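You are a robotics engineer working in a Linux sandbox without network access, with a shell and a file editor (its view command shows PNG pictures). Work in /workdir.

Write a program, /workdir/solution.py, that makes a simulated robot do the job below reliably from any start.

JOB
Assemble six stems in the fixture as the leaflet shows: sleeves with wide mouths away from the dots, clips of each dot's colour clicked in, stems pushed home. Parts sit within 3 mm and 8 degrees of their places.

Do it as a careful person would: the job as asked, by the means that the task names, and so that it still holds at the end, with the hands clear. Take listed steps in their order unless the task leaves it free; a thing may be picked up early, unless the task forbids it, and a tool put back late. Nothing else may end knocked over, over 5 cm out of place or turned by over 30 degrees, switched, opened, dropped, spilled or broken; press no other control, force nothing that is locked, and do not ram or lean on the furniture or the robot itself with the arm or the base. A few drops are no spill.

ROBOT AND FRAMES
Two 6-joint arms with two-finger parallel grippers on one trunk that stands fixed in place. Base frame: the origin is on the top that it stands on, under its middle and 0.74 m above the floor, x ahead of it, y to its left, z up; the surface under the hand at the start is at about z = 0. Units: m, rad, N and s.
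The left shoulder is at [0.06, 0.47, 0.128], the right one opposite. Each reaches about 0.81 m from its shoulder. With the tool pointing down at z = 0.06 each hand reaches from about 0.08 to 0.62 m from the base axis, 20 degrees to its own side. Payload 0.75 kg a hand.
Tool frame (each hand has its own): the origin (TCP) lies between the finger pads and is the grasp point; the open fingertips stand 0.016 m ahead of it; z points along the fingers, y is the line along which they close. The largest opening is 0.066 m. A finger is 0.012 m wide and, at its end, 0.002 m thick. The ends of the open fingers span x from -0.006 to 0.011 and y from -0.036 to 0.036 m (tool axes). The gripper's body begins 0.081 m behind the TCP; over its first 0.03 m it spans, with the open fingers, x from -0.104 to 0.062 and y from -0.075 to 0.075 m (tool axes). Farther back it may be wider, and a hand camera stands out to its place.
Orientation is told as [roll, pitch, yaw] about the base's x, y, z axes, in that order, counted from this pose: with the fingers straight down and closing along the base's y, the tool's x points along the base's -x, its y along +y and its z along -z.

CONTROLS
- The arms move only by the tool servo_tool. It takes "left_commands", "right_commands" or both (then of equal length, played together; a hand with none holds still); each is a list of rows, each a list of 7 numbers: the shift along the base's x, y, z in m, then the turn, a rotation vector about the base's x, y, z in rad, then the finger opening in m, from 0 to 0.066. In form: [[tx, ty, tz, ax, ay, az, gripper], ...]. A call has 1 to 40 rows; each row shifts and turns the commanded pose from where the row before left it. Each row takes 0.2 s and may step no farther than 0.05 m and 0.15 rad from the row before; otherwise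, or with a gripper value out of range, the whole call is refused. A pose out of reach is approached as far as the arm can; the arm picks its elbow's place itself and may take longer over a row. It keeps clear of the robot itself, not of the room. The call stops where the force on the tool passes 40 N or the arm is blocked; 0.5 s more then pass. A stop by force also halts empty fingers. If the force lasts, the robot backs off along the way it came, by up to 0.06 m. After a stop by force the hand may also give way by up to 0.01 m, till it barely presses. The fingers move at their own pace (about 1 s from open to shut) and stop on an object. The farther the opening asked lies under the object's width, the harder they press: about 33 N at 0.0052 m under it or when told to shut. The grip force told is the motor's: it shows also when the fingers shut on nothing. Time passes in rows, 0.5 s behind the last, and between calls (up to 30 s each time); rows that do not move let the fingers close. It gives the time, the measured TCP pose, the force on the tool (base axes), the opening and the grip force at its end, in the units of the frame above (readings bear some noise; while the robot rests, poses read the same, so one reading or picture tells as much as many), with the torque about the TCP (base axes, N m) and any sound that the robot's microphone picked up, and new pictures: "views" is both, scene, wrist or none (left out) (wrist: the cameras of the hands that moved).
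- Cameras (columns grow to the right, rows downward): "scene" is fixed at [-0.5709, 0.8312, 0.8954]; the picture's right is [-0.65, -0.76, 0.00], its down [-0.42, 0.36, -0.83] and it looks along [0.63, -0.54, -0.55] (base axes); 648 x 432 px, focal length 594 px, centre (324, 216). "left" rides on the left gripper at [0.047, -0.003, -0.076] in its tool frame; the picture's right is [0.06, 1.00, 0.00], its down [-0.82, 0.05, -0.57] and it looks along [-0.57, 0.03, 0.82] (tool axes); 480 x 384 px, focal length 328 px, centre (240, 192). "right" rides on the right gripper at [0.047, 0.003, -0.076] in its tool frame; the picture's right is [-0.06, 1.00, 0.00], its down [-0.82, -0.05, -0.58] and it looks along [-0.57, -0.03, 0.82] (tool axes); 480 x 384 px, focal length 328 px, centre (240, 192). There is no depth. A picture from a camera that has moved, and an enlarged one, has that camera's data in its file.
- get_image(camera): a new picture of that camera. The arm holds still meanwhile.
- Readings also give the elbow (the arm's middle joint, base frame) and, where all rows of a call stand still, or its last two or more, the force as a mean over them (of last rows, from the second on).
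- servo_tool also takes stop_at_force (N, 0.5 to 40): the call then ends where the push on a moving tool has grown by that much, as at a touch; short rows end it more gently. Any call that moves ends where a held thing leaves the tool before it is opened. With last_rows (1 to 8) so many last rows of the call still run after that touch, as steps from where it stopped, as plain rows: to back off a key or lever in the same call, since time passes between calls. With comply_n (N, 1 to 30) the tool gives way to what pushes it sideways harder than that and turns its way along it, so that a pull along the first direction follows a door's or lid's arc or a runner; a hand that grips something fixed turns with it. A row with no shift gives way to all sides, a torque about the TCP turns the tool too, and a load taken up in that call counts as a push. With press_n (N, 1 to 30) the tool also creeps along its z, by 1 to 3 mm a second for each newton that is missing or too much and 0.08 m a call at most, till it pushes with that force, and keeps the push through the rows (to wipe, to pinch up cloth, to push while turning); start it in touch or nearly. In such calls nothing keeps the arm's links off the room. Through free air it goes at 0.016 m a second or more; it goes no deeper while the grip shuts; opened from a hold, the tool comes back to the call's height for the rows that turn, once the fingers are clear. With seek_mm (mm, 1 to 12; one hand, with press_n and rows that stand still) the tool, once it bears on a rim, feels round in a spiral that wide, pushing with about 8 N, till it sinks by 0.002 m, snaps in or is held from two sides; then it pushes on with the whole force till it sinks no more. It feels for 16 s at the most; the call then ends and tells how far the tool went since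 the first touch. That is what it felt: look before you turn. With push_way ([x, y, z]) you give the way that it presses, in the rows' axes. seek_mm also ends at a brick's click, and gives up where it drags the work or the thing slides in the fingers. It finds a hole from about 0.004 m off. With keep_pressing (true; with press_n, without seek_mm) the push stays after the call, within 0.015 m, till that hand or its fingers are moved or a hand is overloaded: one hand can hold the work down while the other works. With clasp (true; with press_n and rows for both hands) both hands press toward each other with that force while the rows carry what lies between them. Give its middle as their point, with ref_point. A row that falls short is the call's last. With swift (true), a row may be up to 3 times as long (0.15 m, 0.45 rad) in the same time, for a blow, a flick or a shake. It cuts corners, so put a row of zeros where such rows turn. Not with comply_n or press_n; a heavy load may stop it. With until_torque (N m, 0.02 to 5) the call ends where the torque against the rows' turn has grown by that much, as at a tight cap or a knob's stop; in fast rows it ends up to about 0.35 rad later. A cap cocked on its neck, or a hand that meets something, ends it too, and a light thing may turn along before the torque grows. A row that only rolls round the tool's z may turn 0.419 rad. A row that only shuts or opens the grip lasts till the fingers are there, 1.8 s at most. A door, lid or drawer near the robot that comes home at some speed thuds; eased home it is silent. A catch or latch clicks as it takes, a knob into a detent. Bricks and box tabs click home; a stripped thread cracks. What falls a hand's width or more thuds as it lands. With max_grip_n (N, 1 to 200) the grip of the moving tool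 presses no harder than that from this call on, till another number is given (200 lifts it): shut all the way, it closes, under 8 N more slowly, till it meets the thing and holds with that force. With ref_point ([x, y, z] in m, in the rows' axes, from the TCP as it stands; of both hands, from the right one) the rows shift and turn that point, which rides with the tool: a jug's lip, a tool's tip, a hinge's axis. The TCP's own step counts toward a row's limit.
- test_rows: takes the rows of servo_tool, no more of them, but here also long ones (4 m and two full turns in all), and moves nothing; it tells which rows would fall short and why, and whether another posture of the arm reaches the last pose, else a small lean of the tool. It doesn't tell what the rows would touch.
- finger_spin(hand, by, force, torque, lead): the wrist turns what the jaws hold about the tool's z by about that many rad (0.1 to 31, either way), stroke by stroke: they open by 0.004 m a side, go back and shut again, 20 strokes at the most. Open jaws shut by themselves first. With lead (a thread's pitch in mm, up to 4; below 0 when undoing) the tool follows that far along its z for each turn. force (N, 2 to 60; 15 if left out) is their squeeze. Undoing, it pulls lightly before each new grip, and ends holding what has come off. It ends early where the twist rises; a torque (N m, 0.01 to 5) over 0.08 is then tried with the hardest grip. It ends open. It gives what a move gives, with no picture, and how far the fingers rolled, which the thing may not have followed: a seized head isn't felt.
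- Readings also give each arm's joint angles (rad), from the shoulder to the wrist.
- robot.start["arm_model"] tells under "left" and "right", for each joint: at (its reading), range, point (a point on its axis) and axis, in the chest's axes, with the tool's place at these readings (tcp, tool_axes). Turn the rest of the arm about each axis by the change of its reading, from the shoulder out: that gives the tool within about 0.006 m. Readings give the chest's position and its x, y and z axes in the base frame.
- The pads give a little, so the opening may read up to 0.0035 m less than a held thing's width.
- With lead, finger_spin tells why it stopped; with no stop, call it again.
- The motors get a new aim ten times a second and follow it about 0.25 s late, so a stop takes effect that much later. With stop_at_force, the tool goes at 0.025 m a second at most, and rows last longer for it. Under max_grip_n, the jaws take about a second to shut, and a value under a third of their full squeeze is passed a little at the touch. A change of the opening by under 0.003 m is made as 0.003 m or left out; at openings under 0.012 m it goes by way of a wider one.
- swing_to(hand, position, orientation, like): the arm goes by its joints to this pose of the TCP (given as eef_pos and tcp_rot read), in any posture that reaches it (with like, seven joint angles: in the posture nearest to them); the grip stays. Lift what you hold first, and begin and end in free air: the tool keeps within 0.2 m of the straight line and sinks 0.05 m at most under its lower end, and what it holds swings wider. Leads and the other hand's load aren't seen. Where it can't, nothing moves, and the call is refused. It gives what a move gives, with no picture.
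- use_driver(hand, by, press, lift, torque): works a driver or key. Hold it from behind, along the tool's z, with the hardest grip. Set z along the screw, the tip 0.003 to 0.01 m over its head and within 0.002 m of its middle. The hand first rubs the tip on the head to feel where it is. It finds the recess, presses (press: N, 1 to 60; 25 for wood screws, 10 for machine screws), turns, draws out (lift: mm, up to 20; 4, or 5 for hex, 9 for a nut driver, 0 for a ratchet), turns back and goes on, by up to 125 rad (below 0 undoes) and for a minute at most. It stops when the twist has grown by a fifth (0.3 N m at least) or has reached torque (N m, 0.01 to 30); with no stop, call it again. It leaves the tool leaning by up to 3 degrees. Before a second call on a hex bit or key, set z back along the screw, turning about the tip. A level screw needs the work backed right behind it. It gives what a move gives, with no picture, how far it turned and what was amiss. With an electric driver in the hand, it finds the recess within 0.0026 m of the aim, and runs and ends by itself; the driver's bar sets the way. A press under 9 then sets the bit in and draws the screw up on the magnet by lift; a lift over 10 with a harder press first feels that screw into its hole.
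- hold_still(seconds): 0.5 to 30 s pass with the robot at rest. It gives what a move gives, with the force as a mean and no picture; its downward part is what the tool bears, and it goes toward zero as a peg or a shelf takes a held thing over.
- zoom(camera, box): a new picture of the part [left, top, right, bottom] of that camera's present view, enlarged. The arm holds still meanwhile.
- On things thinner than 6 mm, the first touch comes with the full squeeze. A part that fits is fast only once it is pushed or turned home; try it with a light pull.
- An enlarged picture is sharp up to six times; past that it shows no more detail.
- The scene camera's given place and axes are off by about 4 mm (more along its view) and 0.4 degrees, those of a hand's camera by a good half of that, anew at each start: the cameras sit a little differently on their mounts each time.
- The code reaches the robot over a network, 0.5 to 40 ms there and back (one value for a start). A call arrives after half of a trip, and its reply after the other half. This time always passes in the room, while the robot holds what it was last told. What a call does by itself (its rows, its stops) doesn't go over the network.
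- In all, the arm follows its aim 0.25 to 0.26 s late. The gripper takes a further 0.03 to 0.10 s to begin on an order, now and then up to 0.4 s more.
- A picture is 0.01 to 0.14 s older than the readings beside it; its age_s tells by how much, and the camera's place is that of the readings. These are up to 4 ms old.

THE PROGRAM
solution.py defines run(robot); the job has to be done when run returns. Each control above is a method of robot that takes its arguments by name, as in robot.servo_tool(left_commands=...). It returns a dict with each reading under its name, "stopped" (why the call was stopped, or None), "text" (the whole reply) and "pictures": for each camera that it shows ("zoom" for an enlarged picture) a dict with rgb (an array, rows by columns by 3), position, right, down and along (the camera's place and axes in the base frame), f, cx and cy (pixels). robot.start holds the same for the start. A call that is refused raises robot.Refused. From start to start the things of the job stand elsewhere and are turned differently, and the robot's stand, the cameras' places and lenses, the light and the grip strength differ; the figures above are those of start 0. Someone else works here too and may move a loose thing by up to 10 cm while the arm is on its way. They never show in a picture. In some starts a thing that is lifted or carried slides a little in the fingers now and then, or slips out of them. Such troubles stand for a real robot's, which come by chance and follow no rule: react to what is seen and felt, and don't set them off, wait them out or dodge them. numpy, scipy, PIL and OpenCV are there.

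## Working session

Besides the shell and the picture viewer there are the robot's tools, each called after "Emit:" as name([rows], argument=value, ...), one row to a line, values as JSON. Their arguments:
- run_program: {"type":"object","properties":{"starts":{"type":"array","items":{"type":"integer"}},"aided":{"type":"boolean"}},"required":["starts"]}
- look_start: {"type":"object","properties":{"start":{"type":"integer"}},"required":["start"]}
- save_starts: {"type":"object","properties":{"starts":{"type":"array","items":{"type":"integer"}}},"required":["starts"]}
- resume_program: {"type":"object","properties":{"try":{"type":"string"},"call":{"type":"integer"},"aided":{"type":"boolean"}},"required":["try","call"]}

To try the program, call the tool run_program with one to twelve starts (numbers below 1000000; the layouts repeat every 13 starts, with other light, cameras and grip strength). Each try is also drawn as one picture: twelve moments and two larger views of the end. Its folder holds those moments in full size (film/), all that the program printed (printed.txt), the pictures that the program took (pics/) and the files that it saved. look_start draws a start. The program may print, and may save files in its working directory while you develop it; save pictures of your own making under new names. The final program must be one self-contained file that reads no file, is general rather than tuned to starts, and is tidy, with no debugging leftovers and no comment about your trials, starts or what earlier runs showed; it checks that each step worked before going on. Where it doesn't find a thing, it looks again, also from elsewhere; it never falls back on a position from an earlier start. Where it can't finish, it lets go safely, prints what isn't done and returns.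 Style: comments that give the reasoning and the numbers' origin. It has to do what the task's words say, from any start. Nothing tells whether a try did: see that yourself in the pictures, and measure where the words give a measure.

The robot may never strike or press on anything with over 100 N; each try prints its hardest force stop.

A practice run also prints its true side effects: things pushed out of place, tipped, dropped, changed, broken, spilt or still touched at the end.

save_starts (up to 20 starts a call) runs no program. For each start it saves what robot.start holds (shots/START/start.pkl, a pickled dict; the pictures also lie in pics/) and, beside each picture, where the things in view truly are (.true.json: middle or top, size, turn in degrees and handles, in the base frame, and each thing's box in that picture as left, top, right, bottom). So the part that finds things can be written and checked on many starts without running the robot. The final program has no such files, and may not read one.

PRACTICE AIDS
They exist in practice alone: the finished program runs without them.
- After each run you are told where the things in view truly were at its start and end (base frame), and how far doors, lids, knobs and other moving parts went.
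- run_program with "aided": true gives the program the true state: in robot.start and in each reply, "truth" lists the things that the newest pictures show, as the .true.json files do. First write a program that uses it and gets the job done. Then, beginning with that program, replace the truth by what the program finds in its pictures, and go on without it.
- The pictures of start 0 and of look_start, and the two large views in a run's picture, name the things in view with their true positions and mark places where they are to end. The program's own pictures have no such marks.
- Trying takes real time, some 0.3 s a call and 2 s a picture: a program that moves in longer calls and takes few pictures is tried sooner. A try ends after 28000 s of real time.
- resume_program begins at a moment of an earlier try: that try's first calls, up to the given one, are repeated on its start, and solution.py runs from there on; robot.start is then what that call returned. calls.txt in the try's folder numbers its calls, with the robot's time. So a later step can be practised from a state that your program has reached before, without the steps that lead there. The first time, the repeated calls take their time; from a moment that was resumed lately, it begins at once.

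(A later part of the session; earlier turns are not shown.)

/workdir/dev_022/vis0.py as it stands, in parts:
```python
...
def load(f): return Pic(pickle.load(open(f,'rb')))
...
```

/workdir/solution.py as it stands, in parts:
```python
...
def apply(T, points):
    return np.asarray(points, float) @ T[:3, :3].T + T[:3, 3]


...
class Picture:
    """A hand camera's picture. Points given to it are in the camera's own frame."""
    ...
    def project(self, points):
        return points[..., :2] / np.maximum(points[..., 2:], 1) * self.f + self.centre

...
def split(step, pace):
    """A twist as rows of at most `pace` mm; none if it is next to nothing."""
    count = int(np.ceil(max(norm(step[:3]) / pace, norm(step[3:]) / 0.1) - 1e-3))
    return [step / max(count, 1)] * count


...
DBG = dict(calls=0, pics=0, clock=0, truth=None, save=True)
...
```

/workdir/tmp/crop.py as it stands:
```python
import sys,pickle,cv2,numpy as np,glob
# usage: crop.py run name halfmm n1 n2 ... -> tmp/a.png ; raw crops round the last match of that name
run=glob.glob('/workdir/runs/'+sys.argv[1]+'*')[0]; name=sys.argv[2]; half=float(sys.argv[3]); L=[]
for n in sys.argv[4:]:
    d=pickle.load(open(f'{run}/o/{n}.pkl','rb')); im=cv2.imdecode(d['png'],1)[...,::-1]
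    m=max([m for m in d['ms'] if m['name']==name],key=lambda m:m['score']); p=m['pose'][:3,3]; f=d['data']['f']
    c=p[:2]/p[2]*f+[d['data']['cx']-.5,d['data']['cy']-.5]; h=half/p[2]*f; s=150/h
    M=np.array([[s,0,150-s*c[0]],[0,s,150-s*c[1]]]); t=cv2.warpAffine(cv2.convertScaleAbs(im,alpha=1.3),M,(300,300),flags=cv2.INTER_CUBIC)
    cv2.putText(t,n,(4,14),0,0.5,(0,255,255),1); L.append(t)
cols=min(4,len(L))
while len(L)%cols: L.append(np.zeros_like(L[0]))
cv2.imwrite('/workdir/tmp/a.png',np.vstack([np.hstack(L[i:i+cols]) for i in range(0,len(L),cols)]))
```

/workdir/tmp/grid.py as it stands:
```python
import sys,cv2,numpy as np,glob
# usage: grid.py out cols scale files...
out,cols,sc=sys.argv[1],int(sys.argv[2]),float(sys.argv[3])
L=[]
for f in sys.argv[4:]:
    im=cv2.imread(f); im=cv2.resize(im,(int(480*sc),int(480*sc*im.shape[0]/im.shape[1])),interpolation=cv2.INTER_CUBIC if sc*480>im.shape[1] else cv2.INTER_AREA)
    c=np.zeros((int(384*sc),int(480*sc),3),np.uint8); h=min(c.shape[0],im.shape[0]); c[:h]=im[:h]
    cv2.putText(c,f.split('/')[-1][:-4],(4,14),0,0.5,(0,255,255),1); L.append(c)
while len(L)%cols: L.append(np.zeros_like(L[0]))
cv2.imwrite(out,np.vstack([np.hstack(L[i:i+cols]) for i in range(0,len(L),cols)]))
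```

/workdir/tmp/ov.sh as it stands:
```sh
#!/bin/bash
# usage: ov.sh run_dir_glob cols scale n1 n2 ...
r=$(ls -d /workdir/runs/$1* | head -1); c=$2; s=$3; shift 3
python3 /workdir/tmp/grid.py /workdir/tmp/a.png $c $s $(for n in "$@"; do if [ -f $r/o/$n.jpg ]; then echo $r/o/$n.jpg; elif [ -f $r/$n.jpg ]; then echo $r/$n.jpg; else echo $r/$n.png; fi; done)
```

View /workdir/tmp/a.png

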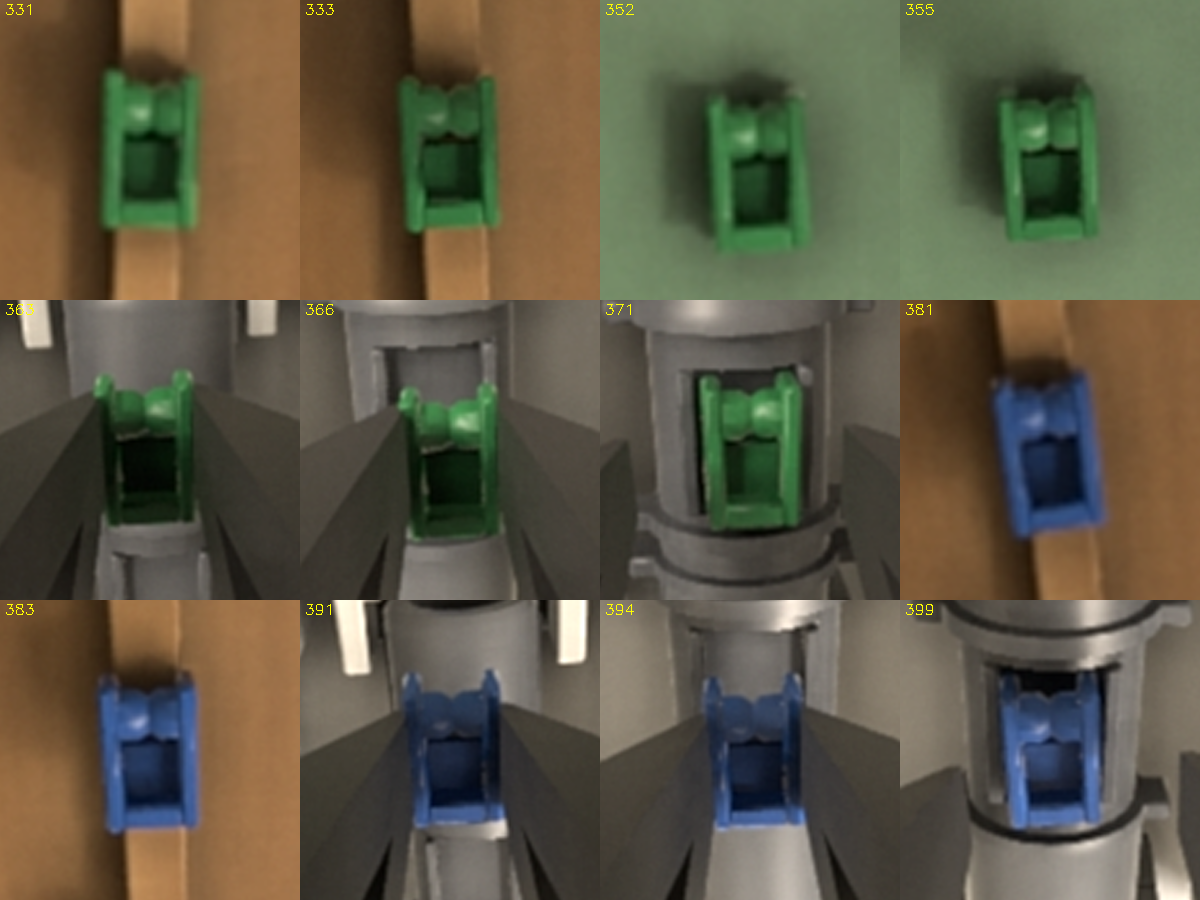

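```bash
cd /workdir; for s in 8 2; do echo == $s; grep -E "STEP|MISHAP|CHOSE|TRUE|FINAL|PREPARED" runs/027_start$s/log.txt | cut -c1-170; done
```

```text
== 8
[49 102s] PREPARED ['red', 'blue', 'green', 'blue', 'green', 'red'] 19 (314.3,2.1,0.4|-0.0,0.0,-0.0) (313.8,0.4,0.2|0.0,-0.0,0.3) [('re', -109, -200, 20, 0.65), ('gr', -9
[49 102s] STEP fit_sleeve 0 real 104s
[49 102s]  CHOSE ('sleeve', '(-82.4,-140.6,12.5|0.0,0.0,0.5)', 'right', 0.0, '(0.1,0.0,-5.3|0.0,-8.0,180.0)', 'square')
[76 142s]   TRUE [('sleeve', [195, 2, 43], -90.0, 0)]
[76 142s] STEP fit_clip 0 real 124s
[76 142s]  CHOSE ('red clip', '(-108.9,-200.4,20.0|0.0,0.0,-83.8)', 'right', 0.0, '(-0.4,0.0,0.2|0.0,-8.0,180.0)', 'square')
[106 172s] STEP fit_stem 0 real 140s
[106 172s]  CHOSE ('stem', '(-74.6,118.0,5.5|0.0,0.0,-167.2)', 'left', 0.3, '(-48.3,0.0,-3.0|0.0,-12.0,0.0)', 'square')
[158 233s]   TRUE [('sleeve', [195, 1, 43], -90.0, 0), ('stem', [195, -31, 40], -90.0, 0), ('clip', [195, -2, 55], -92.0, 0)]
[158 233s] STEP fit_sleeve 1 real 169s
[158 233s]  CHOSE ('sleeve', '(96.3,-298.3,12.5|0.0,0.0,-10.1)', 'right', 0.0, '(1.6,0.0,-6.0|0.0,0.0,180.0)', 'square')
[181 266s]   TRUE [('sleeve', [243, 2, 43], -90.0, 0)]
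[181 266s] STEP fit_sleeve 2 real 184s
[181 266s]  CHOSE ('sleeve', '(49.6,-174.3,12.5|0.0,0.0,132.9)', 'right', 0.0, '(1.6,0.0,-6.0|0.0,0.0,180.0)', 'square')
[201 294s]   TRUE [('sleeve', [291, 2, 43], -90.0, 0)]
[201 294s] STEP fit_sleeve 3 real 197s
[201 294s]  CHOSE ('sleeve', '(197.1,-410.1,12.5|0.0,0.0,169.4)', 'right', 0.4, '(1.6,0.0,-6.0|0.0,0.0,180.0)', 'square')
[223 321s]   TRUE [('sleeve', [338, 2, 43], -90.0, 0)]
[223 321s] STEP fit_sleeve 4 real 211s
[223 321s]  CHOSE ('sleeve', '(-328.9,-215.5,12.5|0.0,0.0,-111.6)', 'right', 18.3, '(2.1,0.8,1.0|-36.9,-12.1,9.0)', 'SHUNT')
[243 350s]  CHOSE ('sleeve', '(-28.7,-229.6,12.5|0.0,0.0,-81.8)', 'right', 0.0, '(0.1,0.0,-5.3|0.0,8.0,0.0)', 'square')
[287 400s]   TRUE [('sleeve', [386, 2, 44], -89.0, 2)]
[287 400s] STEP fit_sleeve 5 real 251s
[287 400s]  CHOSE ('sleeve', '(-190.4,-55.6,12.5|0.0,0.0,-92.2)', 'right', 5.1, '(35.2,-0.8,-4.6|-10.3,14.8,-2.7)', 'SHUNT')
[308 426s]  CHOSE ('sleeve', '(-204.5,-104.6,12.5|0.0,0.0,-63.3)', 'right', 0.2, '(-2.7,0.0,-4.0|0.0,23.0,0.0)', 'square')
[316 438s]  CHOSE ('sleeve', '(-205.6,-102.2,12.5|0.0,0.0,-64.2)', 'right', 0.8, '(-2.7,0.0,-4.0|0.0,23.0,0.0)', 'square')
[320 452s]  CHOSE ('sleeve', '(-205.8,-102.0,12.5|0.0,0.0,-64.3)', 'right', 0.8, '(-2.7,0.0,-4.0|0.0,23.0,0.0)', 'square')
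[327 469s]  CHOSE ('sleeve', '(-206.3,-102.2,12.5|0.0,0.0,-64.2)', 'right', 0.8, '(-2.7,0.0,-4.0|0.0,23.0,0.0)', 'square')
[331 484s]  CHOSE ('sleeve', '(-205.8,-101.9,12.5|0.0,0.0,-63.7)', 'right', 0.7, '(-2.7,0.0,-4.0|0.0,23.0,0.0)', 'square')
[335 498s]  CHOSE ('sleeve', '(-206.0,-102.0,12.5|0.0,0.0,-63.8)', 'right', 0.7, '(-2.7,0.0,-4.0|0.0,23.0,0.0)', 'square')
[339 513s]  CHOSE ('sleeve', '(-205.2,-102.9,12.5|0.0,0.0,-63.6)', 'right', 0.5, '(-2.7,0.0,-4.0|0.0,23.0,0.0)', 'square')
[343 528s]  CHOSE ('sleeve', '(-205.6,-103.0,12.5|0.0,0.0,-64.2)', 'right', 0.8, '(-2.7,0.0,-4.0|0.0,23.0,0.0)', 'square')
[347 543s]  CHOSE ('sleeve', '(-205.3,-103.5,12.5|0.0,0.0,-63.3)', 'right', 0.4, '(-2.7,0.0,-4.0|0.0,23.0,0.0)', 'square')
[354 560s] MISHAP no sleeve can be taken
[356 561s]  CHOSE ('sleeve', '(-205.6,-102.3,12.5|0.0,0.0,-63.8)', 'right', 0.7, '(-2.7,0.0,-4.0|0.0,23.0,0.0)', 'square')
[360 575s]  CHOSE ('sleeve', '(-205.3,-102.0,12.5|0.0,0.0,-63.5)', 'right', 0.6, '(-2.7,0.0,-4.0|0.0,23.0,0.0)', 'square')
[364 590s]  CHOSE ('sleeve', '(-206.3,-101.9,12.5|0.0,0.0,-63.8)', 'right', 0.8, '(-2.7,0.0,-4.0|0.0,23.0,0.0)', 'square')
[368 605s]  CHOSE ('sleeve', '(-205.3,-103.2,12.5|0.0,0.0,-63.6)', 'right', 0.6, '(-2.7,0.0,-4.0|0.0,23.0,0.0)', 'square')
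[372 619s]  CHOSE ('sleeve', '(-205.9,-102.4,12.5|0.0,0.0,-64.0)', 'right', 0.8, '(-2.7,0.0,-4.0|0.0,23.0,0.0)', 'square')
[376 634s]  CHOSE ('sleeve', '(-205.8,-101.8,12.5|0.0,0.0,-63.7)', 'right', 0.7, '(-2.7,0.0,-4.0|0.0,23.0,0.0)', 'square')
[383 651s]  CHOSE ('sleeve', '(-205.5,-102.3,12.5|0.0,0.0,-63.8)', 'right', 0.6, '(-2.7,0.0,-4.0|0.0,23.0,0.0)', 'square')
[390 668s]  CHOSE ('sleeve', '(-206.6,-102.9,12.5|0.0,0.0,-64.9)', 'right', 0.9, '(-3.9,0.0,-3.5|0.0,-30.0,180.0)', 'square')
[397 677s]  CHOSE ('sleeve', '(-206.2,-103.2,12.5|0.0,0.0,-64.7)', 'right', 0.9, '(-3.9,0.0,-3.5|0.0,-30.0,180.0)', 'square')
[404 686s]  CHOSE ('sleeve', '(-206.0,-102.0,12.5|0.0,0.0,-63.7)', 'right', 0.8, '(-2.7,0.0,-4.0|0.0,23.0,0.0)', 'square')
[408 701s] MISHAP no sleeve can be taken
[410 702s]  CHOSE ('sleeve', '(-205.1,-103.2,12.5|0.0,0.0,-63.6)', 'right', 0.5, '(-2.7,0.0,-4.0|0.0,23.0,0.0)', 'square')
[414 716s]  CHOSE ('sleeve', '(-206.4,-103.2,12.5|0.0,0.0,-64.7)', 'right', 0.9, '(-3.9,0.0,-3.5|0.0,-30.0,180.0)', 'square')
[421 725s]  CHOSE ('sleeve', '(-205.8,-102.8,12.5|0.0,0.0,-64.0)', 'right', 0.7, '(-2.7,0.0,-4.0|0.0,23.0,0.0)', 'square')
[425 739s]  CHOSE ('sleeve', '(-206.7,-103.2,12.5|0.0,0.0,-65.5)', 'right', 0.9, '(-3.9,0.0,-3.5|0.0,-30.0,180.0)', 'square')
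[429 745s]  CHOSE ('sleeve', '(-206.3,-103.0,12.5|0.0,0.0,-64.5)', 'right', 0.8, '(-2.7,0.0,-4.0|0.0,23.0,0.0)', 'square')
[433 760s]  CHOSE ('sleeve', '(-205.7,-102.4,12.5|0.0,0.0,-64.1)', 'right', 0.8, '(-2.7,0.0,-4.0|0.0,23.0,0.0)', 'square')
[437 775s]  CHOSE ('sleeve', '(-205.4,-102.1,12.5|0.0,0.0,-63.6)', 'right', 0.6, '(-2.7,0.0,-4.0|0.0,23.0,0.0)', 'square')
[444 792s]  CHOSE ('sleeve', '(-205.7,-103.3,12.5|0.0,0.0,-63.9)', 'right', 0.6, '(-2.7,0.0,-4.0|0.0,23.0,0.0)', 'square')
[448 808s]  CHOSE ('sleeve', '(-206.0,-102.2,12.5|0.0,0.0,-63.9)', 'right', 0.8, '(-2.7,0.0,-4.0|0.0,23.0,0.0)', 'square')
[455 824s]  CHOSE ('sleeve', '(-204.9,-102.3,12.5|0.0,0.0,-64.2)', 'right', 0.6, '(-2.7,0.0,-4.0|0.0,23.0,0.0)', 'square')
[459 839s] MISHAP no sleeve can be taken
[461 841s]  CHOSE ('sleeve', '(-205.8,-102.0,12.5|0.0,0.0,-63.8)', 'right', 0.7, '(-2.7,0.0,-4.0|0.0,23.0,0.0)', 'square')
[468 858s]  CHOSE ('sleeve', '(-205.6,-102.7,12.5|0.0,0.0,-64.2)', 'right', 0.8, '(-2.7,0.0,-4.0|0.0,23.0,0.0)', 'square')
[472 873s]  CHOSE ('sleeve', '(-206.0,-101.9,12.5|0.0,0.0,-63.9)', 'right', 0.8, '(-2.7,0.0,-4.0|0.0,23.0,0.0)', 'square')
[479 891s]  CHOSE ('sleeve', '(-206.0,-102.3,12.5|0.0,0.0,-64.0)', 'right', 0.7, '(-2.7,0.0,-4.0|0.0,23.0,0.0)', 'square')
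[483 906s]  CHOSE ('sleeve', '(-206.4,-103.2,12.5|0.0,0.0,-64.7)', 'right', 0.9, '(-3.9,0.0,-3.5|0.0,-30.0,180.0)', 'square')
[490 915s]  CHOSE ('sleeve', '(-205.8,-102.0,12.5|0.0,0.0,-63.6)', 'right', 0.6, '(-2.7,0.0,-4.0|0.0,23.0,0.0)', 'square')
[494 930s]  CHOSE ('sleeve', '(-206.3,-101.9,12.5|0.0,0.0,-63.7)', 'right', 0.8, '(-2.7,0.0,-4.0|0.0,23.0,0.0)', 'square')
[498 946s]  CHOSE ('sleeve', '(-205.7,-102.2,12.5|0.0,0.0,-63.9)', 'right', 0.7, '(-2.7,0.0,-4.0|0.0,23.0,0.0)', 'square')
[502 961s]  CHOSE ('sleeve', '(-206.0,-102.5,12.5|0.0,0.0,-64.3)', 'right', 0.8, '(-2.7,0.0,-4.0|0.0,23.0,0.0)', 'square')
[506 976s]  CHOSE ('sleeve', '(-205.8,-102.2,12.5|0.0,0.0,-63.9)', 'right', 0.7, '(-2.7,0.0,-4.0|0.0,23.0,0.0)', 'square')
[513 993s] MISHAP no sleeve can be taken
[515 994s] MISHAP bay 6 can't be finished
== 2
[49 100s] PREPARED ['red', 'blue', 'green', 'blue', 'green', 'red'] 19 (311.9,1.8,0.9|-0.0,-0.0,-0.1) (311.7,-0.1,1.0|-0.0,-0.1,-0.0) [('sl', 47, -237, 12, 0.57), ('sl', 
[49 100s] STEP fit_sleeve 0 real 101s
[49 100s]  CHOSE ('sleeve', '(-15.0,-132.4,12.5|0.0,0.0,10.8)', 'right', 0.0, '(1.6,0.0,-6.0|0.0,0.0,180.0)', 'square')
[71 134s]   TRUE [('sleeve', [194, 2, 43], -90.0, 0)]
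[71 134s] STEP fit_clip 0 real 119s
[71 134s]  CHOSE ('red clip', '(-108.5,-237.5,20.0|0.0,0.0,-90.1)', 'right', 0.0, '(0.0,0.0,-0.5|0.0,0.0,180.0)', 'square')
[102 164s] STEP fit_stem 0 real 135s
[102 164s]  CHOSE ('stem', '(-275.2,180.6,5.5|0.0,0.0,-173.4)', 'left', 1.0, '(-47.5,0.0,-2.5|0.0,-18.0,0.0)', 'square')
[153 222s]   TRUE [('stem', [195, -31, 40], -90.0, 0), ('sleeve', [196, 1, 43], -90.0, 0)]
[153 222s] STEP fit_sleeve 1 real 165s
[153 222s]  CHOSE ('sleeve', '(46.7,-236.9,12.5|0.0,0.0,165.7)', 'right', 0.0, '(1.6,0.0,-6.0|0.0,0.0,180.0)', 'square')
[177 252s]   TRUE [('sleeve', [243, 2, 43], -90.0, 0)]
[177 252s] STEP fit_sleeve 2 real 179s
[177 252s]  CHOSE ('sleeve', '(-45.9,-231.2,12.5|0.0,0.0,-85.6)', 'right', 0.0, '(1.6,0.0,-6.0|0.0,0.0,180.0)', 'square')
[213 290s]   TRUE [('sleeve', [291, 2, 43], -90.0, 0)]
[213 290s] STEP fit_sleeve 3 real 198s
[213 290s]  CHOSE ('sleeve', '(125.2,-380.7,12.5|0.0,0.0,102.0)', 'right', 0.0, '(1.6,0.0,-6.0|0.0,0.0,0.0)', 'square')
[238 322s]   TRUE [('sleeve', [339, 2, 43], -90.0, 0)]
[238 322s] STEP fit_sleeve 4 real 214s
[238 322s]  CHOSE ('sleeve', '(-6.7,-377.0,12.5|0.0,0.0,95.5)', 'right', 0.0, '(0.1,0.0,-5.3|0.0,8.0,0.0)', 'square')
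[267 362s]   TRUE [('sleeve', [387, 2, 43], -90.0, 0)]
[267 362s] STEP fit_sleeve 5 real 232s
[267 362s]  CHOSE ('sleeve', '(-242.2,-162.6,12.5|0.0,0.0,54.7)', 'right', 9.1, '(35.2,0.8,-4.6|10.3,14.8,2.7)', 'SHUNT')
[283 384s]  CHOSE ('sleeve', '(-256.1,-177.2,12.5|0.0,0.0,25.6)', 'right', 3.0, '(-3.9,0.0,-3.5|0.0,-30.0,180.0)', 'square')
[288 393s]  CHOSE ('sleeve', '(-252.1,-187.7,12.5|0.0,0.0,27.7)', 'right', 2.3, '(-3.9,0.0,-3.5|0.0,-30.0,180.0)', 'square')
[295 399s]  CHOSE ('sleeve', '(-251.3,-187.3,12.5|0.0,0.0,27.8)', 'right', 2.1, '(-3.9,0.0,-3.5|0.0,-30.0,180.0)', 'square')
[302 406s]  CHOSE ('sleeve', '(-252.1,-187.1,12.5|0.0,0.0,27.7)', 'right', 2.3, '(-3.9,0.0,-3.5|0.0,-30.0,180.0)', 'square')
[309 412s]  CHOSE ('sleeve', '(-251.6,-186.6,12.5|0.0,0.0,27.7)', 'right', 2.2, '(-3.9,0.0,-3.5|0.0,-30.0,180.0)', 'square')
[313 416s]  CHOSE ('sleeve', '(-252.2,-187.4,12.5|0.0,0.0,27.8)', 'right', 2.3, '(-3.9,0.0,-3.5|0.0,-30.0,180.0)', 'square')
[320 423s]  CHOSE ('sleeve', '(-252.8,-186.9,12.5|0.0,0.0,27.7)', 'right', 2.5, '(-3.9,0.0,-3.5|0.0,-30.0,180.0)', 'square')
[327 430s]  CHOSE ('sleeve', '(-252.7,-187.4,12.5|0.0,0.0,27.7)', 'right', 2.3, '(-3.9,0.0,-3.5|0.0,-30.0,180.0)', 'square')
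[334 436s]  CHOSE ('sleeve', '(-251.9,-186.7,12.5|0.0,0.0,27.6)', 'right', 2.2, '(-3.9,0.0,-3.5|0.0,-30.0,180.0)', 'square')
[338 440s] MISHAP no sleeve can be taken
[340 442s]  CHOSE ('sleeve', '(-250.9,-186.8,12.5|0.0,0.0,27.4)', 'right', 2.0, '(-3.9,0.0,-3.5|0.0,-30.0,180.0)', 'square')
[347 448s]  CHOSE ('sleeve', '(-251.7,-186.7,12.5|0.0,0.0,27.5)', 'right', 2.1, '(-3.9,0.0,-3.5|0.0,-30.0,180.0)', 'square')
[354 455s]  CHOSE ('sleeve', '(-252.9,-187.3,12.5|0.0,0.0,27.7)', 'right', 2.5, '(-3.9,0.0,-3.5|0.0,-30.0,180.0)', 'square')
[361 463s]  CHOSE ('sleeve', '(-252.8,-186.9,12.5|0.0,0.0,27.7)', 'right', 2.4, '(-3.9,0.0,-3.5|0.0,-30.0,180.0)', 'square')
[368 470s]  CHOSE ('sleeve', '(-252.2,-186.9,12.5|0.0,0.0,27.7)', 'right', 2.3, '(-3.9,0.0,-3.5|0.0,-30.0,180.0)', 'square')
[375 476s]  CHOSE ('sleeve', '(-252.5,-186.9,12.5|0.0,0.0,27.8)', 'right', 2.4, '(-3.9,0.0,-3.5|0.0,-30.0,180.0)', 'square')
[382 483s]  CHOSE ('sleeve', '(-252.6,-187.0,12.5|0.0,0.0,27.7)', 'right', 2.3, '(-3.9,0.0,-3.5|0.0,-30.0,180.0)', 'square')
[389 490s]  CHOSE ('sleeve', '(-250.6,-188.1,12.5|0.0,0.0,25.1)', 'right', 1.5, '(-3.9,0.0,-3.5|0.0,-30.0,180.0)', 'square')
[393 495s]  CHOSE ('sleeve', '(-252.8,-187.3,12.5|0.0,0.0,27.7)', 'right', 2.3, '(-3.9,0.0,-3.5|0.0,-30.0,180.0)', 'square')
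[400 501s]  CHOSE ('sleeve', '(-252.5,-187.2,12.5|0.0,0.0,27.7)', 'right', 2.3, '(-3.9,0.0,-3.5|0.0,-30.0,180.0)', 'square')
[410 512s] MISHAP no sleeve can be taken
[443 548s] MISHAP the sleeve is caught on the posts
[447 550s] MISHAP the sleeve can't be made out between the fingers
[449 552s] MISHAP bay 6 can't be finished
```

```bash
cd /workdir; awk '/^\[308 /{f=1} /^\[327 /{f=0} f' runs/027_start8/log.txt | grep -E "match|CHOSE|held|located|felt" | cut -c1-150; awk '/^\[283 /{f=1} /^\[303 /{f=0} f' runs/027_start2/log.txt | grep -E "match|CHOSE|held|located|felt" | cut -c1-150; grep TRUTH runs/027_start2/log.txt | tr ')' '\n' | grep gresle | sort | uniq -c | sort -k1n | head -20
```

```text
[308 426s]  CHOSE ('sleeve', '(-204.5,-104.6,12.5|0.0,0.0,-63.3)', 'right', 0.2, '(-2.7,0.0,-4.0|0.0,23.0,0.0)', 'square')
[311 428s]    match sleeve pic311 score 0.47 n 279 d [-1.8  1.2  1.2 -0.   0.  -0.3] wh 0.87 m 60 0.15s
[311 428s]    match sleeve pic311 score 0.35 n 286 d [-8.5 -5.9 -0.   0.  -0.1 -2. ] wh 0.89 m 34 0.17s
[311 428s]   located sleeve (-204.3,-102.7,12.6|-0.0,0.0,-63.6) hand (-188.1,-133.3,92.9|0.5,22.9,-63.4)
[313 430s]    match sleeve pic313 score 0.38 n 272 d [-0.4  0.1  0.8 -0.   0.  -0.1] wh 0.88 m 39 0.08s
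[313 430s]   located sleeve NONE hand (-198.9,-111.7,32.5|-0.5,22.8,-64.0)
[316 438s]    match sleeve pic316 score 0.44 n 315 d [-3.5  0.9  0.2  0.1 -0.2  4.8] wh 1.00 m 59 0.14s
[316 438s]    match sleeve pic316 score 0.54 n 329 d [ 3.8 -0.3 -0.4  0.   0.   3.4] wh 1.00 m 95 0.07s
[316 438s]    match sleeve pic316 score 0.39 n 215 d [ 3.7 -4.  -2.2 -0.2  0.  -0.6] wh 0.74 m 32 0.03s
[316 438s]    match sleeve pic316 score 0.39 n 236 d [-3.5  4.2 -2.1  0.2 -0.   1.3] wh 0.79 m 36 0.03s
[316 438s]    match sleeve pic316 score 0.35 n 320 d [-11.5   4.3  -1.4   0.    0.2  -6.6] wh 1.00 m 37 0.08s
[316 438s]    match sleeve pic316 score 0.31 n 324 d [ 1.  -1.  -0.1 -0.  -0.  -0.4] wh 1.00 m 32 0.13s
[316 438s]  CHOSE ('sleeve', '(-205.6,-102.2,12.5|0.0,0.0,-64.2)', 'right', 0.8, '(-2.7,0.0,-4.0|0.0,23.0,0.0)', 'square')
[318 445s]    match sleeve pic318 score 0.42 n 287 d [ 1.1  6.2  0.3  0.  -0.1 -1.1] wh 0.88 m 50 0.12s
[318 445s]    match sleeve pic318 score 0.35 n 286 d [-11.4  -6.    0.2   0.1  -0.1  -0.8] wh 0.89 m 34 0.09s
[318 445s]   located sleeve NONE hand (-194.1,-130.9,92.3|-2.3,22.0,-63.2)
[320 452s]    match sleeve pic320 score 0.42 n 318 d [-3.7  0.4  0.  -0.1 -0.1  5.2] wh 1.00 m 55 0.09s
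[320 452s]    match sleeve pic320 score 0.54 n 329 d [ 3.5  0.8 -0.3  0.1 -0.   3.2] wh 1.00 m 96 0.08s
[320 452s]    match sleeve pic320 score 0.36 n 290 d [ 5.5 -6.6 -2.6 -0.2  0.  -1.3] wh 1.00 m 36 0.03s
[320 452s]    match sleeve pic320 score 0.34 n 270 d [ 8.6  3.2 -1.9  0.2  0.   2.6] wh 0.91 m 29 0.02s
[320 452s]  CHOSE ('sleeve', '(-205.8,-102.0,12.5|0.0,0.0,-64.3)', 'right', 0.8, '(-2.7,0.0,-4.0|0.0,23.0,0.0)', 'square')
[322 459s]    match sleeve pic322 score 0.47 n 287 d [ 1.2  1.1  0.7 -0.1 -0.1  0.4] wh 0.88 m 62 0.10s
[322 459s]    match sleeve pic322 score 0.37 n 285 d [-11.6  -6.1   0.3  -0.   -0.   -0.4] wh 0.89 m 37 0.09s
[322 459s]   located sleeve (-204.3,-102.6,12.6|-0.1,-0.1,-63.8) hand (-194.9,-130.3,92.3|-2.0,21.8,-63.6)
[324 461s]    match sleeve pic324 score 0.41 n 274 d [ 0.1 -0.1  0.9  0.  -0.1  0.1] wh 0.89 m 46 0.10s
[324 461s]   located sleeve NONE hand (-201.1,-110.9,34.4|-0.6,22.6,-64.0)
[283 384s]  CHOSE ('sleeve', '(-256.1,-177.2,12.5|0.0,0.0,25.6)', 'right', 3.0, '(-3.9,0.0,-3.5|0.0,-30.0,180.0)', 'square')
[286 391s]    match sleeve pic286 score 0.44 n 256 d [ -0.5 -12.1  -0.   -0.1   0.1  -0.2] wh 0.76 m 48 0.12s
[286 391s]    match sleeve pic286 score 0.36 n 229 d [-8.9 14.1 -0.4 -0.  -0.  -1. ] wh 0.73 m 28 0.14s
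[286 391s]   located sleeve NONE hand (-215.9,-156.5,88.4|1.9,-30.6,-155.0)
[288 393s]    match sleeve pic288 score 0.57 n 344 d [ 3.9  1.3 -0.7  0.  -0.3  5.2] wh 1.00 m 108 0.15s
[288 393s]    match sleeve pic288 score 0.43 n 322 d [-7.5  0.8 -0.5  0.   0.   5.3] wh 1.00 m 58 0.08s
[288 393s]    match sleeve pic288 score 0.13 n 240 d [-17.1   1.2  -0.6  -0.1   0.1  -1.1] wh 0.85 m 4 0.02s
[288 393s]    match sleeve pic288 score 0.12 n 250 d [10.8 -0.9 -0.5  0.  -0.1 -0.5] wh 0.85 m 4 0.02s
[288 393s]    match sleeve pic288 score 0.16 n 307 d [ 0.6  3.1  0.6  0.1  0.  -1.6] wh 1.00 m 7 0.03s
[288 393s]    match sleeve pic288 score 0.17 n 287 d [ 2.4 -3.5  1.2 -0.1 -0.   1.9] wh 1.00 m 8 0.03s
[288 393s]    match sleeve pic288 score 0.18 n 325 d [-9.9 -2.1  1.1 -0.   0.1  2.2] wh 1.00 m 10 0.08s
[288 393s]    match sleeve pic288 score 0.17 n 309 d [ 1.3  3.3  0.2  0.  -0.   2.1] wh 1.00 m 9 0.08s
[288 393s]    match sleeve pic288 score 0.14 n 278 d [12.1 -7.1 -6.2 -0.4 -0.4 -0.6] wh 0.94 m 5 0.03s
[288 393s]    match sleeve pic288 score 0.14 n 248 d [ 1.7 11.6 -5.3  0.3  0.3 -0.1] wh 0.89 m 4 0.03s
[288 393s]  CHOSE ('sleeve', '(-252.1,-187.7,12.5|0.0,0.0,27.7)', 'right', 2.3, '(-3.9,0.0,-3.5|0.0,-30.0,180.0)', 'square')
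[290 395s]    match sleeve pic290 score 0.48 n 258 d [-0.7  0.5  0.3 -0.  -0.1 -0.2] wh 0.77 m 59 0.17s
[290 395s]    match sleeve pic290 score 0.35 n 233 d [-6.1 -5.4 -0.4  0.1  0.   3.5] wh 0.74 m 28 0.09s
[290 395s]   located sleeve (-253.0,-187.6,12.5|-0.0,-0.1,27.5) hand (-212.7,-168.7,88.1|0.5,-29.6,-152.1)
[292 396s]    match sleeve pic292 score 0.43 n 249 d [ 1.5 -0.1  0.5  0.  -0.1  0.1] wh 0.77 m 47 0.10s
[292 396s]   located sleeve NONE hand (-243.1,-182.9,37.1|-0.1,-30.1,-152.5)
[295 399s]    match sleeve pic295 score 0.55 n 347 d [ 5.8  1.6 -0.4  0.1 -0.   5.3] wh 1.00 m 100 0.09s
[295 399s]    match sleeve pic295 score 0.44 n 325 d [-8.   1.7 -0.4  0.1  0.   2.6] wh 1.00 m 62 0.10s
[295 399s]    match sleeve pic295 score 0.15 n 307 d [-0.1  3.6  1.   0.1  0.1 -1.3] wh 1.00 m 7 0.03s
[295 399s]    match sleeve pic295 score 0.17 n 288 d [ 2.6 -3.8  1.  -0.1 -0.   2. ] wh 1.00 m 8 0.04s
[295 399s]    match sleeve pic295 score 0.17 n 321 d [-10.3   2.5   0.7   0.    0.   -2.6] wh 1.00 m 9 0.08s
[295 399s]    match sleeve pic295 score 0.19 n 310 d [ 3.6  3.2  0.5  0.  -0.   2.9] wh 1.00 m 11 0.07s
[295 399s]    match sleeve pic295 score 0.14 n 254 d [13.7 -4.2 -5.  -0.3 -0.3 -0.1] wh 0.86 m 5 0.03s
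[295 399s]    match sleeve pic295 score 0.13 n 224 d [-0.7  8.8 -4.3  0.2  0.2 -0.8] wh 0.81 m 4 0.03s
[295 399s]  CHOSE ('sleeve', '(-251.3,-187.3,12.5|0.0,0.0,27.8)', 'right', 2.1, '(-3.9,0.0,-3.5|0.0,-30.0,180.0)', 'square')
[297 402s]    match sleeve pic297 score 0.50 n 258 d [-1.2  0.9  0.3 -0.1 -0.1 -0.2] wh 0.77 m 63 0.10s
[297 402s]    match sleeve pic297 score 0.35 n 233 d [-8.6  2.6 -0.2 -0.2 -0.  -2.7] wh 0.74 m 28 0.10s
[297 402s]   located sleeve (-252.8,-187.0,12.5|-0.1,-0.1,27.6) hand (-211.9,-167.0,87.3|0.5,-29.8,-151.9)
[299 403s]    match sleeve pic299 score 0.44 n 251 d [ 1.2 -0.6  0.3  0.  -0.  -0.1] wh 0.77 m 48 0.10s
[299 403s]   located sleeve NONE hand (-243.3,-181.5,35.2|-0.1,-30.2,-152.4)
[302 406s]    match sleeve pic302 score 0.57 n 347 d [ 4.2 -0.  -0.5  0.  -0.3  5.2] wh 1.00 m 110 0.10s
[302 406s]    match sleeve pic302 score 0.45 n 324 d [-7.7  2.5 -0.3 -0.1 -0.   3.7] wh 1.00 m 65 0.07s
[302 406s]    match sleeve pic302 score 0.15 n 308 d [-1.9  3.1  1.   0.1  0.1 -1.1] wh 1.00 m 7 0.04s
[302 406s]    match sleeve pic302 score 0.17 n 288 d [ 3.7 -3.4  0.9 -0.1 -0.   2.2] wh 1.00 m 9 0.03s
[302 406s]    match sleeve pic302 score 0.18 n 323 d [-9.9 -1.8  1.  -0.   0.1  1.6] wh 1.00 m 10 0.07s
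[302 406s]    match sleeve pic302 score 0.17 n 310 d [ 0.5  4.   0.2  0.  -0.   2.5] wh 1.00 m 9 0.07s
[302 406s]    match sleeve pic302 score 0.14 n 255 d [12.1 -6.7 -5.6 -0.4 -0.3 -1.1] wh 0.86 m 5 0.03s
[302 406s]    match sleeve pic302 score 0.13 n 223 d [ 0.7 11.  -4.9  0.3  0.2 -0.9] wh 0.80 m 3 0.05s
[302 406s]  CHOSE ('sleeve', '(-252.1,-187.1,12.5|0.0,0.0,27.7)', 'right', 2.3, '(-3.9,0.0,-3.5|0.0,-30.0,180.0)', 'square')
      1 [339 440s] TRUTH [('gresle', [64, -185, 14], 28.0, 42
      1 [411 512s] TRUTH [('gresle', [95, -164, 94], 28.0, 42
      1 [444 548s] TRUTH [('gresle', [434, 6, 49], -91.0, 28
      1 [448 550s] TRUTH [('gresle', [438, 20, 92], -90.0, 31
      4 , ('gresle', [196, 1, 43], -90.0, 0
      4 , ('gresle', [243, 2, 43], -90.0, 0
      4 , ('gresle', [291, 2, 43], -90.0, 0
      4 , ('gresle', [339, 2, 43], -90.0, 0
      4 , ('gresle', [387, 2, 43], -90.0, 0
```

```bash
cd /workdir; awk '/^\[287 /{f=1} /^\[309 /{f=0} f' runs/027_start8/log.txt | grep -vE "match|known" | cut -c1-150 | tail -32; grep TRUTH runs/027_start8/log.txt | head -1 | tr ')' '\n' | grep gresle;  python3 - <<'E'
import json,glob
for f in sorted(glob.glob('/workdir/shots/[0-2]/pics/*scene.true.json')):
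    d=json.load(open(f)); d=d if isinstance(d,list) else d.get('things',d); print([t['name'] for t in d])
E
grep PREPARED runs/027_start5/log.txt
```

```text
[288 406s]   go (-179.0,-113.5,90.0|-10.3,14.8,-94.9) off [-1.5  3.6 11.9]
[289 406s]   located sleeve (-189.5,-54.7,12.5|-0.1,0.0,-93.3) hand (-180.5,-109.9,102.0|-9.2,15.1,-94.8)
[290 407s]   r 3 [ -8.1  12.3 -74.1] g66  -> [ 130.  -104.8   47.5] F [1.5, 1.2, 2.6] w66.0 
[290 407s]   go (-187.8,-97.7,36.4|-10.3,14.8,-96.0) off [ 1.4 -1.9 -3.4]
[291 407s]   located sleeve (-189.5,-54.6,12.5|-0.1,-0.1,-93.3) hand (-186.4,-99.7,33.1|-10.7,14.5,-96.2)
[292 408s]   r 2 [ -3.7   5.8 -10. ] g36  -> [126.4 -99.9  38.3] F [-0.3, 0.9, 2.8] w35.8 
[292 408s]   go (-189.9,-93.9,23.1|-10.3,14.8,-95.9) off [ 0.2 -0.9  0.8]
[293 409s]   r 2 [-1.3  2.8 -7.5] g36  -> [124.9 -97.8  29.3] F [-0.2, -0.6, 3.0] w35.8 
[293 409s]   go (-191.0,-92.1,16.4|-10.3,14.8,-95.9) off [-0.2 -0.7 -1.6]
[294 410s]   r 2 [-1.4  3.2 -7. ] g36  -> [123.3 -95.   21.6] F [-0.2, -1.8, 1.5] w35.8 
[294 410s]   go (-192.3,-89.7,7.8|-10.3,14.8,-95.9) off [-0.3 -0.4 -0.8]
[295 411s]   r 1 [0. 0. 0.] g0  -> [122.4 -94.   21.6] F [0.3, 1.3, 1.5] w27.2 
[296 413s]   r 3 [ 0.5  6.5 28.4] g0  -> [121.2 -92.3  39.5] F [0.3, -0.6, -4.3] w27.2 
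[296 413s]   go (-193.6,-89.0,23.2|-10.5,14.9,-95.7) off [-1.5  2.   2.1]
[297 414s]   r 4 [ 15.  -20.2  64.6] g0  -> [ 134.9 -111.7  106.8] F [0.0, 0.7, -2.5] w27.2 
[297 414s]   go (-183.9,-106.2,90.0|-10.9,15.6,-95.5) off [1.7 0.3 2.6]
[298 416s]   r 5 [  3.4 -53.4  -7. ] g0  -> [ 139.  -158.9  105.1] F [2.1, 6.6, -0.3] w27.2 
[298 416s]   go (-178.9,-155.5,90.0|0.0,15.1,-63.3) off [-1.2  1.5  0.5]
[299 418s]   r 5 [-12.6  20.7 -80.7] g0  -> [ 130.6 -140.7   30.1] F [1.6, 0.4, 2.5] w27.2 
[299 418s]   go (-189.0,-135.4,16.9|0.0,15.1,-63.3) off [ 1.7 -1.3 -1.7]
[300 418s]   r 1 [-0.  0. -3.] g0  -> [ 130.4 -140.6   26.4] F [0.8, -0.1, 2.3] w27.2 
[301 419s]   r 1 [-0.  0. -3.] g0  -> [ 130.6 -140.6   23.8] F [0.1, 1.2, 2.7] w27.2 
[302 420s]   r 1 [-0.  0. -3.] g0  -> [ 130.5 -140.    21.3] F [1.1, 1.2, 2.9] w24.6 
[303 421s]   r 1 [-0.  0. -3.] g0  -> [ 130.5 -139.    18.5] F [0.2, 1.3, 3.9] w24.4 
[304 421s]   r 1 [-0.  0. -3.] g0  -> [ 130.4 -138.1   17.1] F [0.4, -1.7, 8.7] w24.4 
[305 422s]   r 1 [-0.  0. -3.] g0  -> [ 130.6 -136.8   17. ] F [-0.1, -2.4, 13.4] w24.4 
[306 423s]   r 1 [ 0. -0.  5.] g0  -> [ 130.6 -136.7   17. ] F [1.0, 0.6, 6.1] w24.4 
[306 423s]   felt True (-187.0,-132.6,2.2|0.4,15.6,-63.4)
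[307 425s]   r 1 [0. 0. 0.] g42  -> [ 131.  -136.4   17.1] F [1.0, 0.4, 0.1] w42.4 
[308 426s]   r 4 [ 8.9  3.3 40.6] g42  -> [ 133.8 -141.8   47.8] F [0.4, -0.1, -4.5] w42.4 
[308 426s]   go (-183.2,-139.6,31.2|0.5,15.5,-63.3) off [-1.   2.3  1.9]
[308 426s]  CHOSE ('sleeve', '(-204.5,-104.6,12.5|0.0,0.0,-63.3)', 'right', 0.2, '(-2.7,0.0,-4.0|0.0,23.0,0.0)', 'square')
[355 560s] TRUTH [('gresle', [110, -101, 14], -64.0, 42
, ('gresle', [338, 2, 43], -90.0, 0
, ('gresle', [195, 1, 43], -90.0, 0
, ('gresle', [243, 2, 43], -90.0, 0
, ('gresle', [291, 2, 43], -90.0, 0
, ('gresle', [386, 2, 44], -89.0, 2
['large grey sleeve', 'thick orange stem', 'large grey sleeve', 'thick orange stem', 'large grey sleeve', 'thick orange stem', 'large grey sleeve', 'thick orange stem', 'large grey sleeve', 'thick orange stem', 'large grey sleeve', 'thick orange stem', 'red clip', 'blue clip', 'green clip', 'blue clip']
['large grey sleeve', 'thick orange stem', 'large grey sleeve', 'thick orange stem', 'large grey sleeve', 'thick orange stem', 'large grey sleeve', 'thick orange stem', 'large grey sleeve', 'thick orange stem', 'large grey sleeve', 'thick orange stem', 'red clip', 'blue clip', 'green clip', 'blue clip']
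['large grey sleeve', 'thick orange stem', 'large grey sleeve', 'thick orange stem', 'large grey sleeve', 'thick orange stem', 'large grey sleeve', 'thick orange stem', 'large grey sleeve', 'thick orange stem', 'large grey sleeve', 'thick orange stem', 'clip board', 'cordless inspection lamp']
[49 99s] PREPARED ['red', 'blue', 'green', 'blue', 'green', 'red'] 19 (314.0,2.8,0.6|-0.0,-0.0,0.1) (312.2,3.2,0.4|-0.0,-0.1,0.6) [('sl', 49, -231, 12, 0.58), ('sl', 184, -277, 12, 0.53), ('sl', 143, -405, 12, 0.54), ('sl', -6, -489, 12, 0.56), ('sl', 16, -356, 12, 0.56), ('sl', -53, -360, 12, 0.56), ('re', -129, -168, 20, 0.66), ('gr', -155, -316, 20, 0.68), ('gr', -162, -353, 20, 0.7), ('bl', -148, -279, 20, 0.75), ('bl', -142, -242, 20, 0.76), ('re', -135, -205, 20, 0.72), ('bl', -425, 300, 20, 0.43), ('st', 22, 221, 6, 0.8), ('st', -42, 246, 6, 0.8), ('st', 79, 302, 6, 0.79), ('st', -160, 219, 6, 0.8), ('st', 118, 304, 6, 0.77), ('st', 242, 346, 6, 0.81)]
```

```bash
cd /workdir; awk '/^\[243 /{f=1} /^\[287 /{f=0} f' runs/027_start8/log.txt | grep -E " go |held|located" | cut -c1-150 | tail -42
```

```text
[244 352s]   go (30.4,-195.3,90.0|-45.4,-10.0,-70.2) off [ 0.6 -0.3 -0.5]
[245 354s]   go (-27.0,-241.2,90.0|0.0,8.0,-81.8) off [-0.4 -0.   7.2]
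[246 354s]   located sleeve (-30.3,-232.4,12.5|0.4,-0.0,-79.7) hand (-27.4,-241.2,97.2|0.3,8.0,-81.9)
[247 356s]   go (-29.5,-236.6,36.9|-0.0,8.0,-79.7) off [-0.7 -1.  -0.9]
[248 356s]   located sleeve (-30.1,-232.0,12.5|0.4,-0.0,-79.6) hand (-30.3,-237.7,36.1|-0.5,7.6,-80.2)
[249 357s]   go (-29.7,-234.3,23.0|0.0,8.0,-79.6) off [ 0.3  1.8 -1.1]
[250 358s]   go (-29.9,-233.3,16.1|0.0,8.0,-79.6) off [-0.  -0.   0.2]
[251 359s]   go (-30.1,-232.1,7.2|0.0,8.0,-79.6) off [ 0.   0.5 -0.5]
[253 361s]   go (-31.1,-232.3,21.9|-0.3,8.1,-79.3) off [0.4 1.1 0.8]
[254 363s]   go (-28.4,-240.7,90.0|-0.5,8.3,-79.3) off [ 1.5  0.6 -0.6]
[255 364s]   go (68.7,-58.1,85.9|0.0,8.1,-90.0) off [ 1.1 -2.4 -5.5]
[256 364s]   held (-1.1,0.0,6.6|0.0,-8.1,0.0) -> (-0.9,0.1,6.2|0.9,-8.1,-0.5)
[256 364s]   located fix (0.0,0.0,0.0|0.0,0.0,0.0) hand (70.3,-60.4,80.5|-0.3,7.8,-89.8)
[257 366s]   go (71.8,0.0,62.2|-0.8,8.1,-89.7) off [ 1.7  0.7 -1.9]
[258 367s]   go (71.8,-0.3,52.2|-0.8,8.1,-89.7) off [1.  2.  3.7]
[259 368s]   go (71.8,-0.3,55.9|-0.9,7.8,-89.7) off [-1.4 -2.2 -1.9]
[260 369s]   go (71.8,-0.3,54.1|-1.0,7.7,-89.7) off [0.5 0.4 0.5]
[261 371s]   go (71.8,-0.3,44.2|-0.8,7.9,-89.7) off [ 0.1  0.5 -3.8]
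[262 372s]   go (71.8,-0.3,34.7|-0.9,7.7,-89.7) off [-0.1  0.3  3.7]
[263 373s]   go (71.8,-1.0,52.2|-0.8,8.1,-89.7) off [-0.1  1.  -6.4]
[264 374s]   go (71.8,-1.0,52.2|-1.0,7.5,-89.7) off [-0.1 -1.  -0.2]
[265 375s]   go (71.8,-1.0,44.2|-0.9,8.0,-89.7) off [ 0.2 -0.4  4.2]
[266 376s]   go (71.8,-1.0,34.7|-1.0,8.1,-89.7) off [0.5 0.4 5. ]
[267 378s]   go (71.8,0.5,52.2|-0.8,8.1,-89.7) off [ 0.6 -1.2 -6.2]
[268 378s]   go (71.8,0.5,52.2|-1.2,8.4,-89.7) off [1.2 0.2 2.3]
[269 380s]   go (71.8,0.5,54.5|-1.4,8.3,-89.7) off [1.2 1.7 2.8]
[270 381s]   go (71.8,0.5,44.2|-1.4,8.2,-89.7) off [-0.2 -1.5 -2.5]
[271 382s]   go (71.8,0.5,34.7|-1.7,8.7,-89.7) off [ 0.1 -0.9  5. ]
[272 383s]   go (71.8,-0.3,52.2|-0.8,8.1,-89.7) off [-0.6 -0.  -9.2]
[273 384s]   go (71.8,-0.3,52.2|-1.0,7.7,-89.7) off [-0.3 -0.1 -0.6]
[274 385s]   go (71.8,-0.3,44.2|-1.0,7.7,-89.7) off [-0.3  0.  -1.1]
[275 386s]   go (71.8,-0.3,34.7|-0.8,7.9,-89.7) off [0.6 0.6 3.9]
[276 388s]   go (71.8,-1.6,52.2|-0.8,8.1,-89.7) off [1.3 0.7 0.1]
[277 388s]   go (71.8,-1.6,52.4|-1.1,7.8,-89.7) off [1.5 0.7 0.4]
[278 390s]   go (71.8,-1.6,52.8|-1.1,7.8,-89.7) off [ 0.2 -0.4  1.4]
[279 391s]   go (71.8,-1.6,44.2|-1.2,7.9,-89.7) off [ 0.4 -1.3 -1.4]
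[280 392s]   go (71.8,-1.6,34.7|-1.2,8.4,-89.7) off [ 0.4 -1.1  4.7]
[281 393s]   go (71.8,1.2,52.2|-0.8,8.1,-89.7) off [ 0.3 -0.9 -3.8]
[282 394s]   go (71.8,1.2,44.2|-1.2,8.3,-89.7) off [ 0.6 -0.1  1.3]
[283 396s]   go (71.8,1.2,34.7|-1.1,8.2,-89.7) off [-0.2 -0.4  3. ]
[285 399s]   go (72.1,-3.8,67.5|-1.1,8.3,-89.4) off [-0.4  2.5 -6. ]
[286 400s]   go (69.8,10.7,90.0|-1.5,8.1,-89.3) off [0.3 0.1 2.3]
```

```bash
cd /workdir; cat > tmp/t2.py <<'E'
import sys; sys.path.insert(0,'/workdir'); import os,glob; os.chdir('/workdir/tmp')
from solution import *
import solution as S
DBG['save']=False
rows=[]
for run in ['022_start7','027_start5','027_start7','027_start8','027_start2']:
  for f in sorted(glob.glob(f'/workdir/runs/{run}/o/*.pkl'),key=lambda s:int(s.split('/')[-1][:-4])):
    d=pickle.load(open(f,'rb')); n=int(f.split('/')[-1][:-4])
    ms=[m for m in d['ms'] if m['name']=='clip' and m['score']>0.45]
    if not ms or d['arm'] is None: continue
    pic=Picture(dict(d['data'],rgb=cv2.imdecode(d['png'],1)))
    cam=d['arm']['hand']@d['arm']['mount']
    for m in ms:
        W=cam@m['pose']
        if abs(W[1,3])>450 or W[0,3]<-260: continue
        right=W[1,0]<0
        if run=='027_start5' and 360<n<375: right=not right
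        def mean(x0,x1,z):
            P=np.array([(x,y,z) for x in np.linspace(x0,x1,5) for y in (-2.4,-1.6,1.6,2.4)])
            px=pic.project(apply(m['pose'],P)).astype(np.float32)
            return cv2.remap(pic.log,px[None],None,cv2.INTER_LINEAR).mean()
        c=mean(3.0,5.5,2)-mean(-4,-1,2); c2=mean(2.2,4.2,2.5)-mean(-4.2,-2.2,2.5)
        rows.append((run,n,right,round(m['pose'][2,3]),round(float(m['score']),2),round(float(c),2),round(float(c2),2), round(W[2,3])))
import collections
for near_ in (0,1):
  for right in (True,False):
    v=np.array([r[5:7] for r in rows if r[2]==right and (r[3]<250)==near_]); print('near' if near_ else 'far',right,len(v),np.percentile(v,[0,5,50,95,100],axis=0).T)
print([r for r in rows if r[3]<250 and ((r[2] and r[6]<0.12) or (not r[2] and r[6]>-0.05))])
E
python3 tmp/t2.py
```

```text
far True 109 [[-1.79  0.15  0.5   0.63  0.96]
 [-1.8   0.11  0.43  0.58  1.11]]
far False 109 [[-0.54 -0.47 -0.23  0.49  1.57]
 [-0.65 -0.61 -0.43  0.38  1.67]]
near True 52 [[0.24 0.32 0.6  0.72 0.83]
 [0.13 0.24 0.59 0.8  0.87]]
near False 18 [[-0.87 -0.79 -0.52 -0.12  0.67]
 [-0.93 -0.74 -0.48 -0.05  0.64]]
[('027_start5', 409, np.False_, 185, 0.67, 0.67, 0.64, 20)]
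```

```bash
cd /workdir; grep -E "^\[(409|411|429|430|431|432) " runs/027_start5/log.txt | grep -E "match|located" | cut -c1-140; grep FINAL runs/027_start5/log.txt | tr ')' '\n' | grep cli; python3 tmp/crop.py 027_start5 clip 25 409 411; cp tmp/a.png tmp/b.png; tmp/ov.sh 027_start5 2 1.3 409 411
```

```text
[409 516s]    match clip pic409 score 0.68 n 101 d [-0.8 -0.4  0.1  0.2 -0.1  0.9] wh 1.00 m 47 0.03s
[409 516s]    match clip pic409 score 0.67 n 96 d [ 4.3  0.2  0.1 -0.2 -0.   0.8] wh 1.00 m 43 0.01s
[409 516s]   located clip (-162.3,-352.3,20.0|0.2,-0.0,-98.1) hand (-157.6,-316.8,108.7|-0.4,26.9,81.9)
[411 517s]    match clip pic411 score 0.75 n 90 d [ 0.7  0.4 -0.2 -0.3 -0.1 -2.5] wh 1.00 m 49 0.03s
[411 517s]   located clip (-161.9,-352.9,20.0|-0.3,-0.1,-100.6) hand (-160.1,-339.1,46.7|-0.2,28.7,81.4)
[430 537s]    match clip pic430 score 0.66 n 96 d [-0.7  1.  -0.2  0.3 -0.  -1.6] wh 1.00 m 42 0.03s
[430 537s]    match clip pic430 score 0.61 n 101 d [-0.6 -0.8  0.2 -0.1 -0.  -0.4] wh 1.00 m 37 0.01s
[430 537s]   located clip (-105.9,-367.4,3.5|0.2,-0.0,-102.1) hand (-110.5,-392.2,92.2|0.4,-16.0,79.4)
[432 538s]    match clip pic432 score 0.69 n 88 d [ 0.2  0.4 -0.2  0.2 -0.1 -0.2] wh 1.00 m 41 0.10s
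[432 538s]   located clip (-105.5,-367.7,3.5|0.2,-0.1,-102.4) hand (-108.9,-379.3,48.1|0.9,-16.2,78.0)
, ('redcli', [194, -1, 57], -91.0, 2
, ('blucli', [339, -2, 55], -87.0, 0
, ('grecli', [292, -2, 55], 90.0, 0
, ('blucli', [244, -2, 55], -91.0, 0
```

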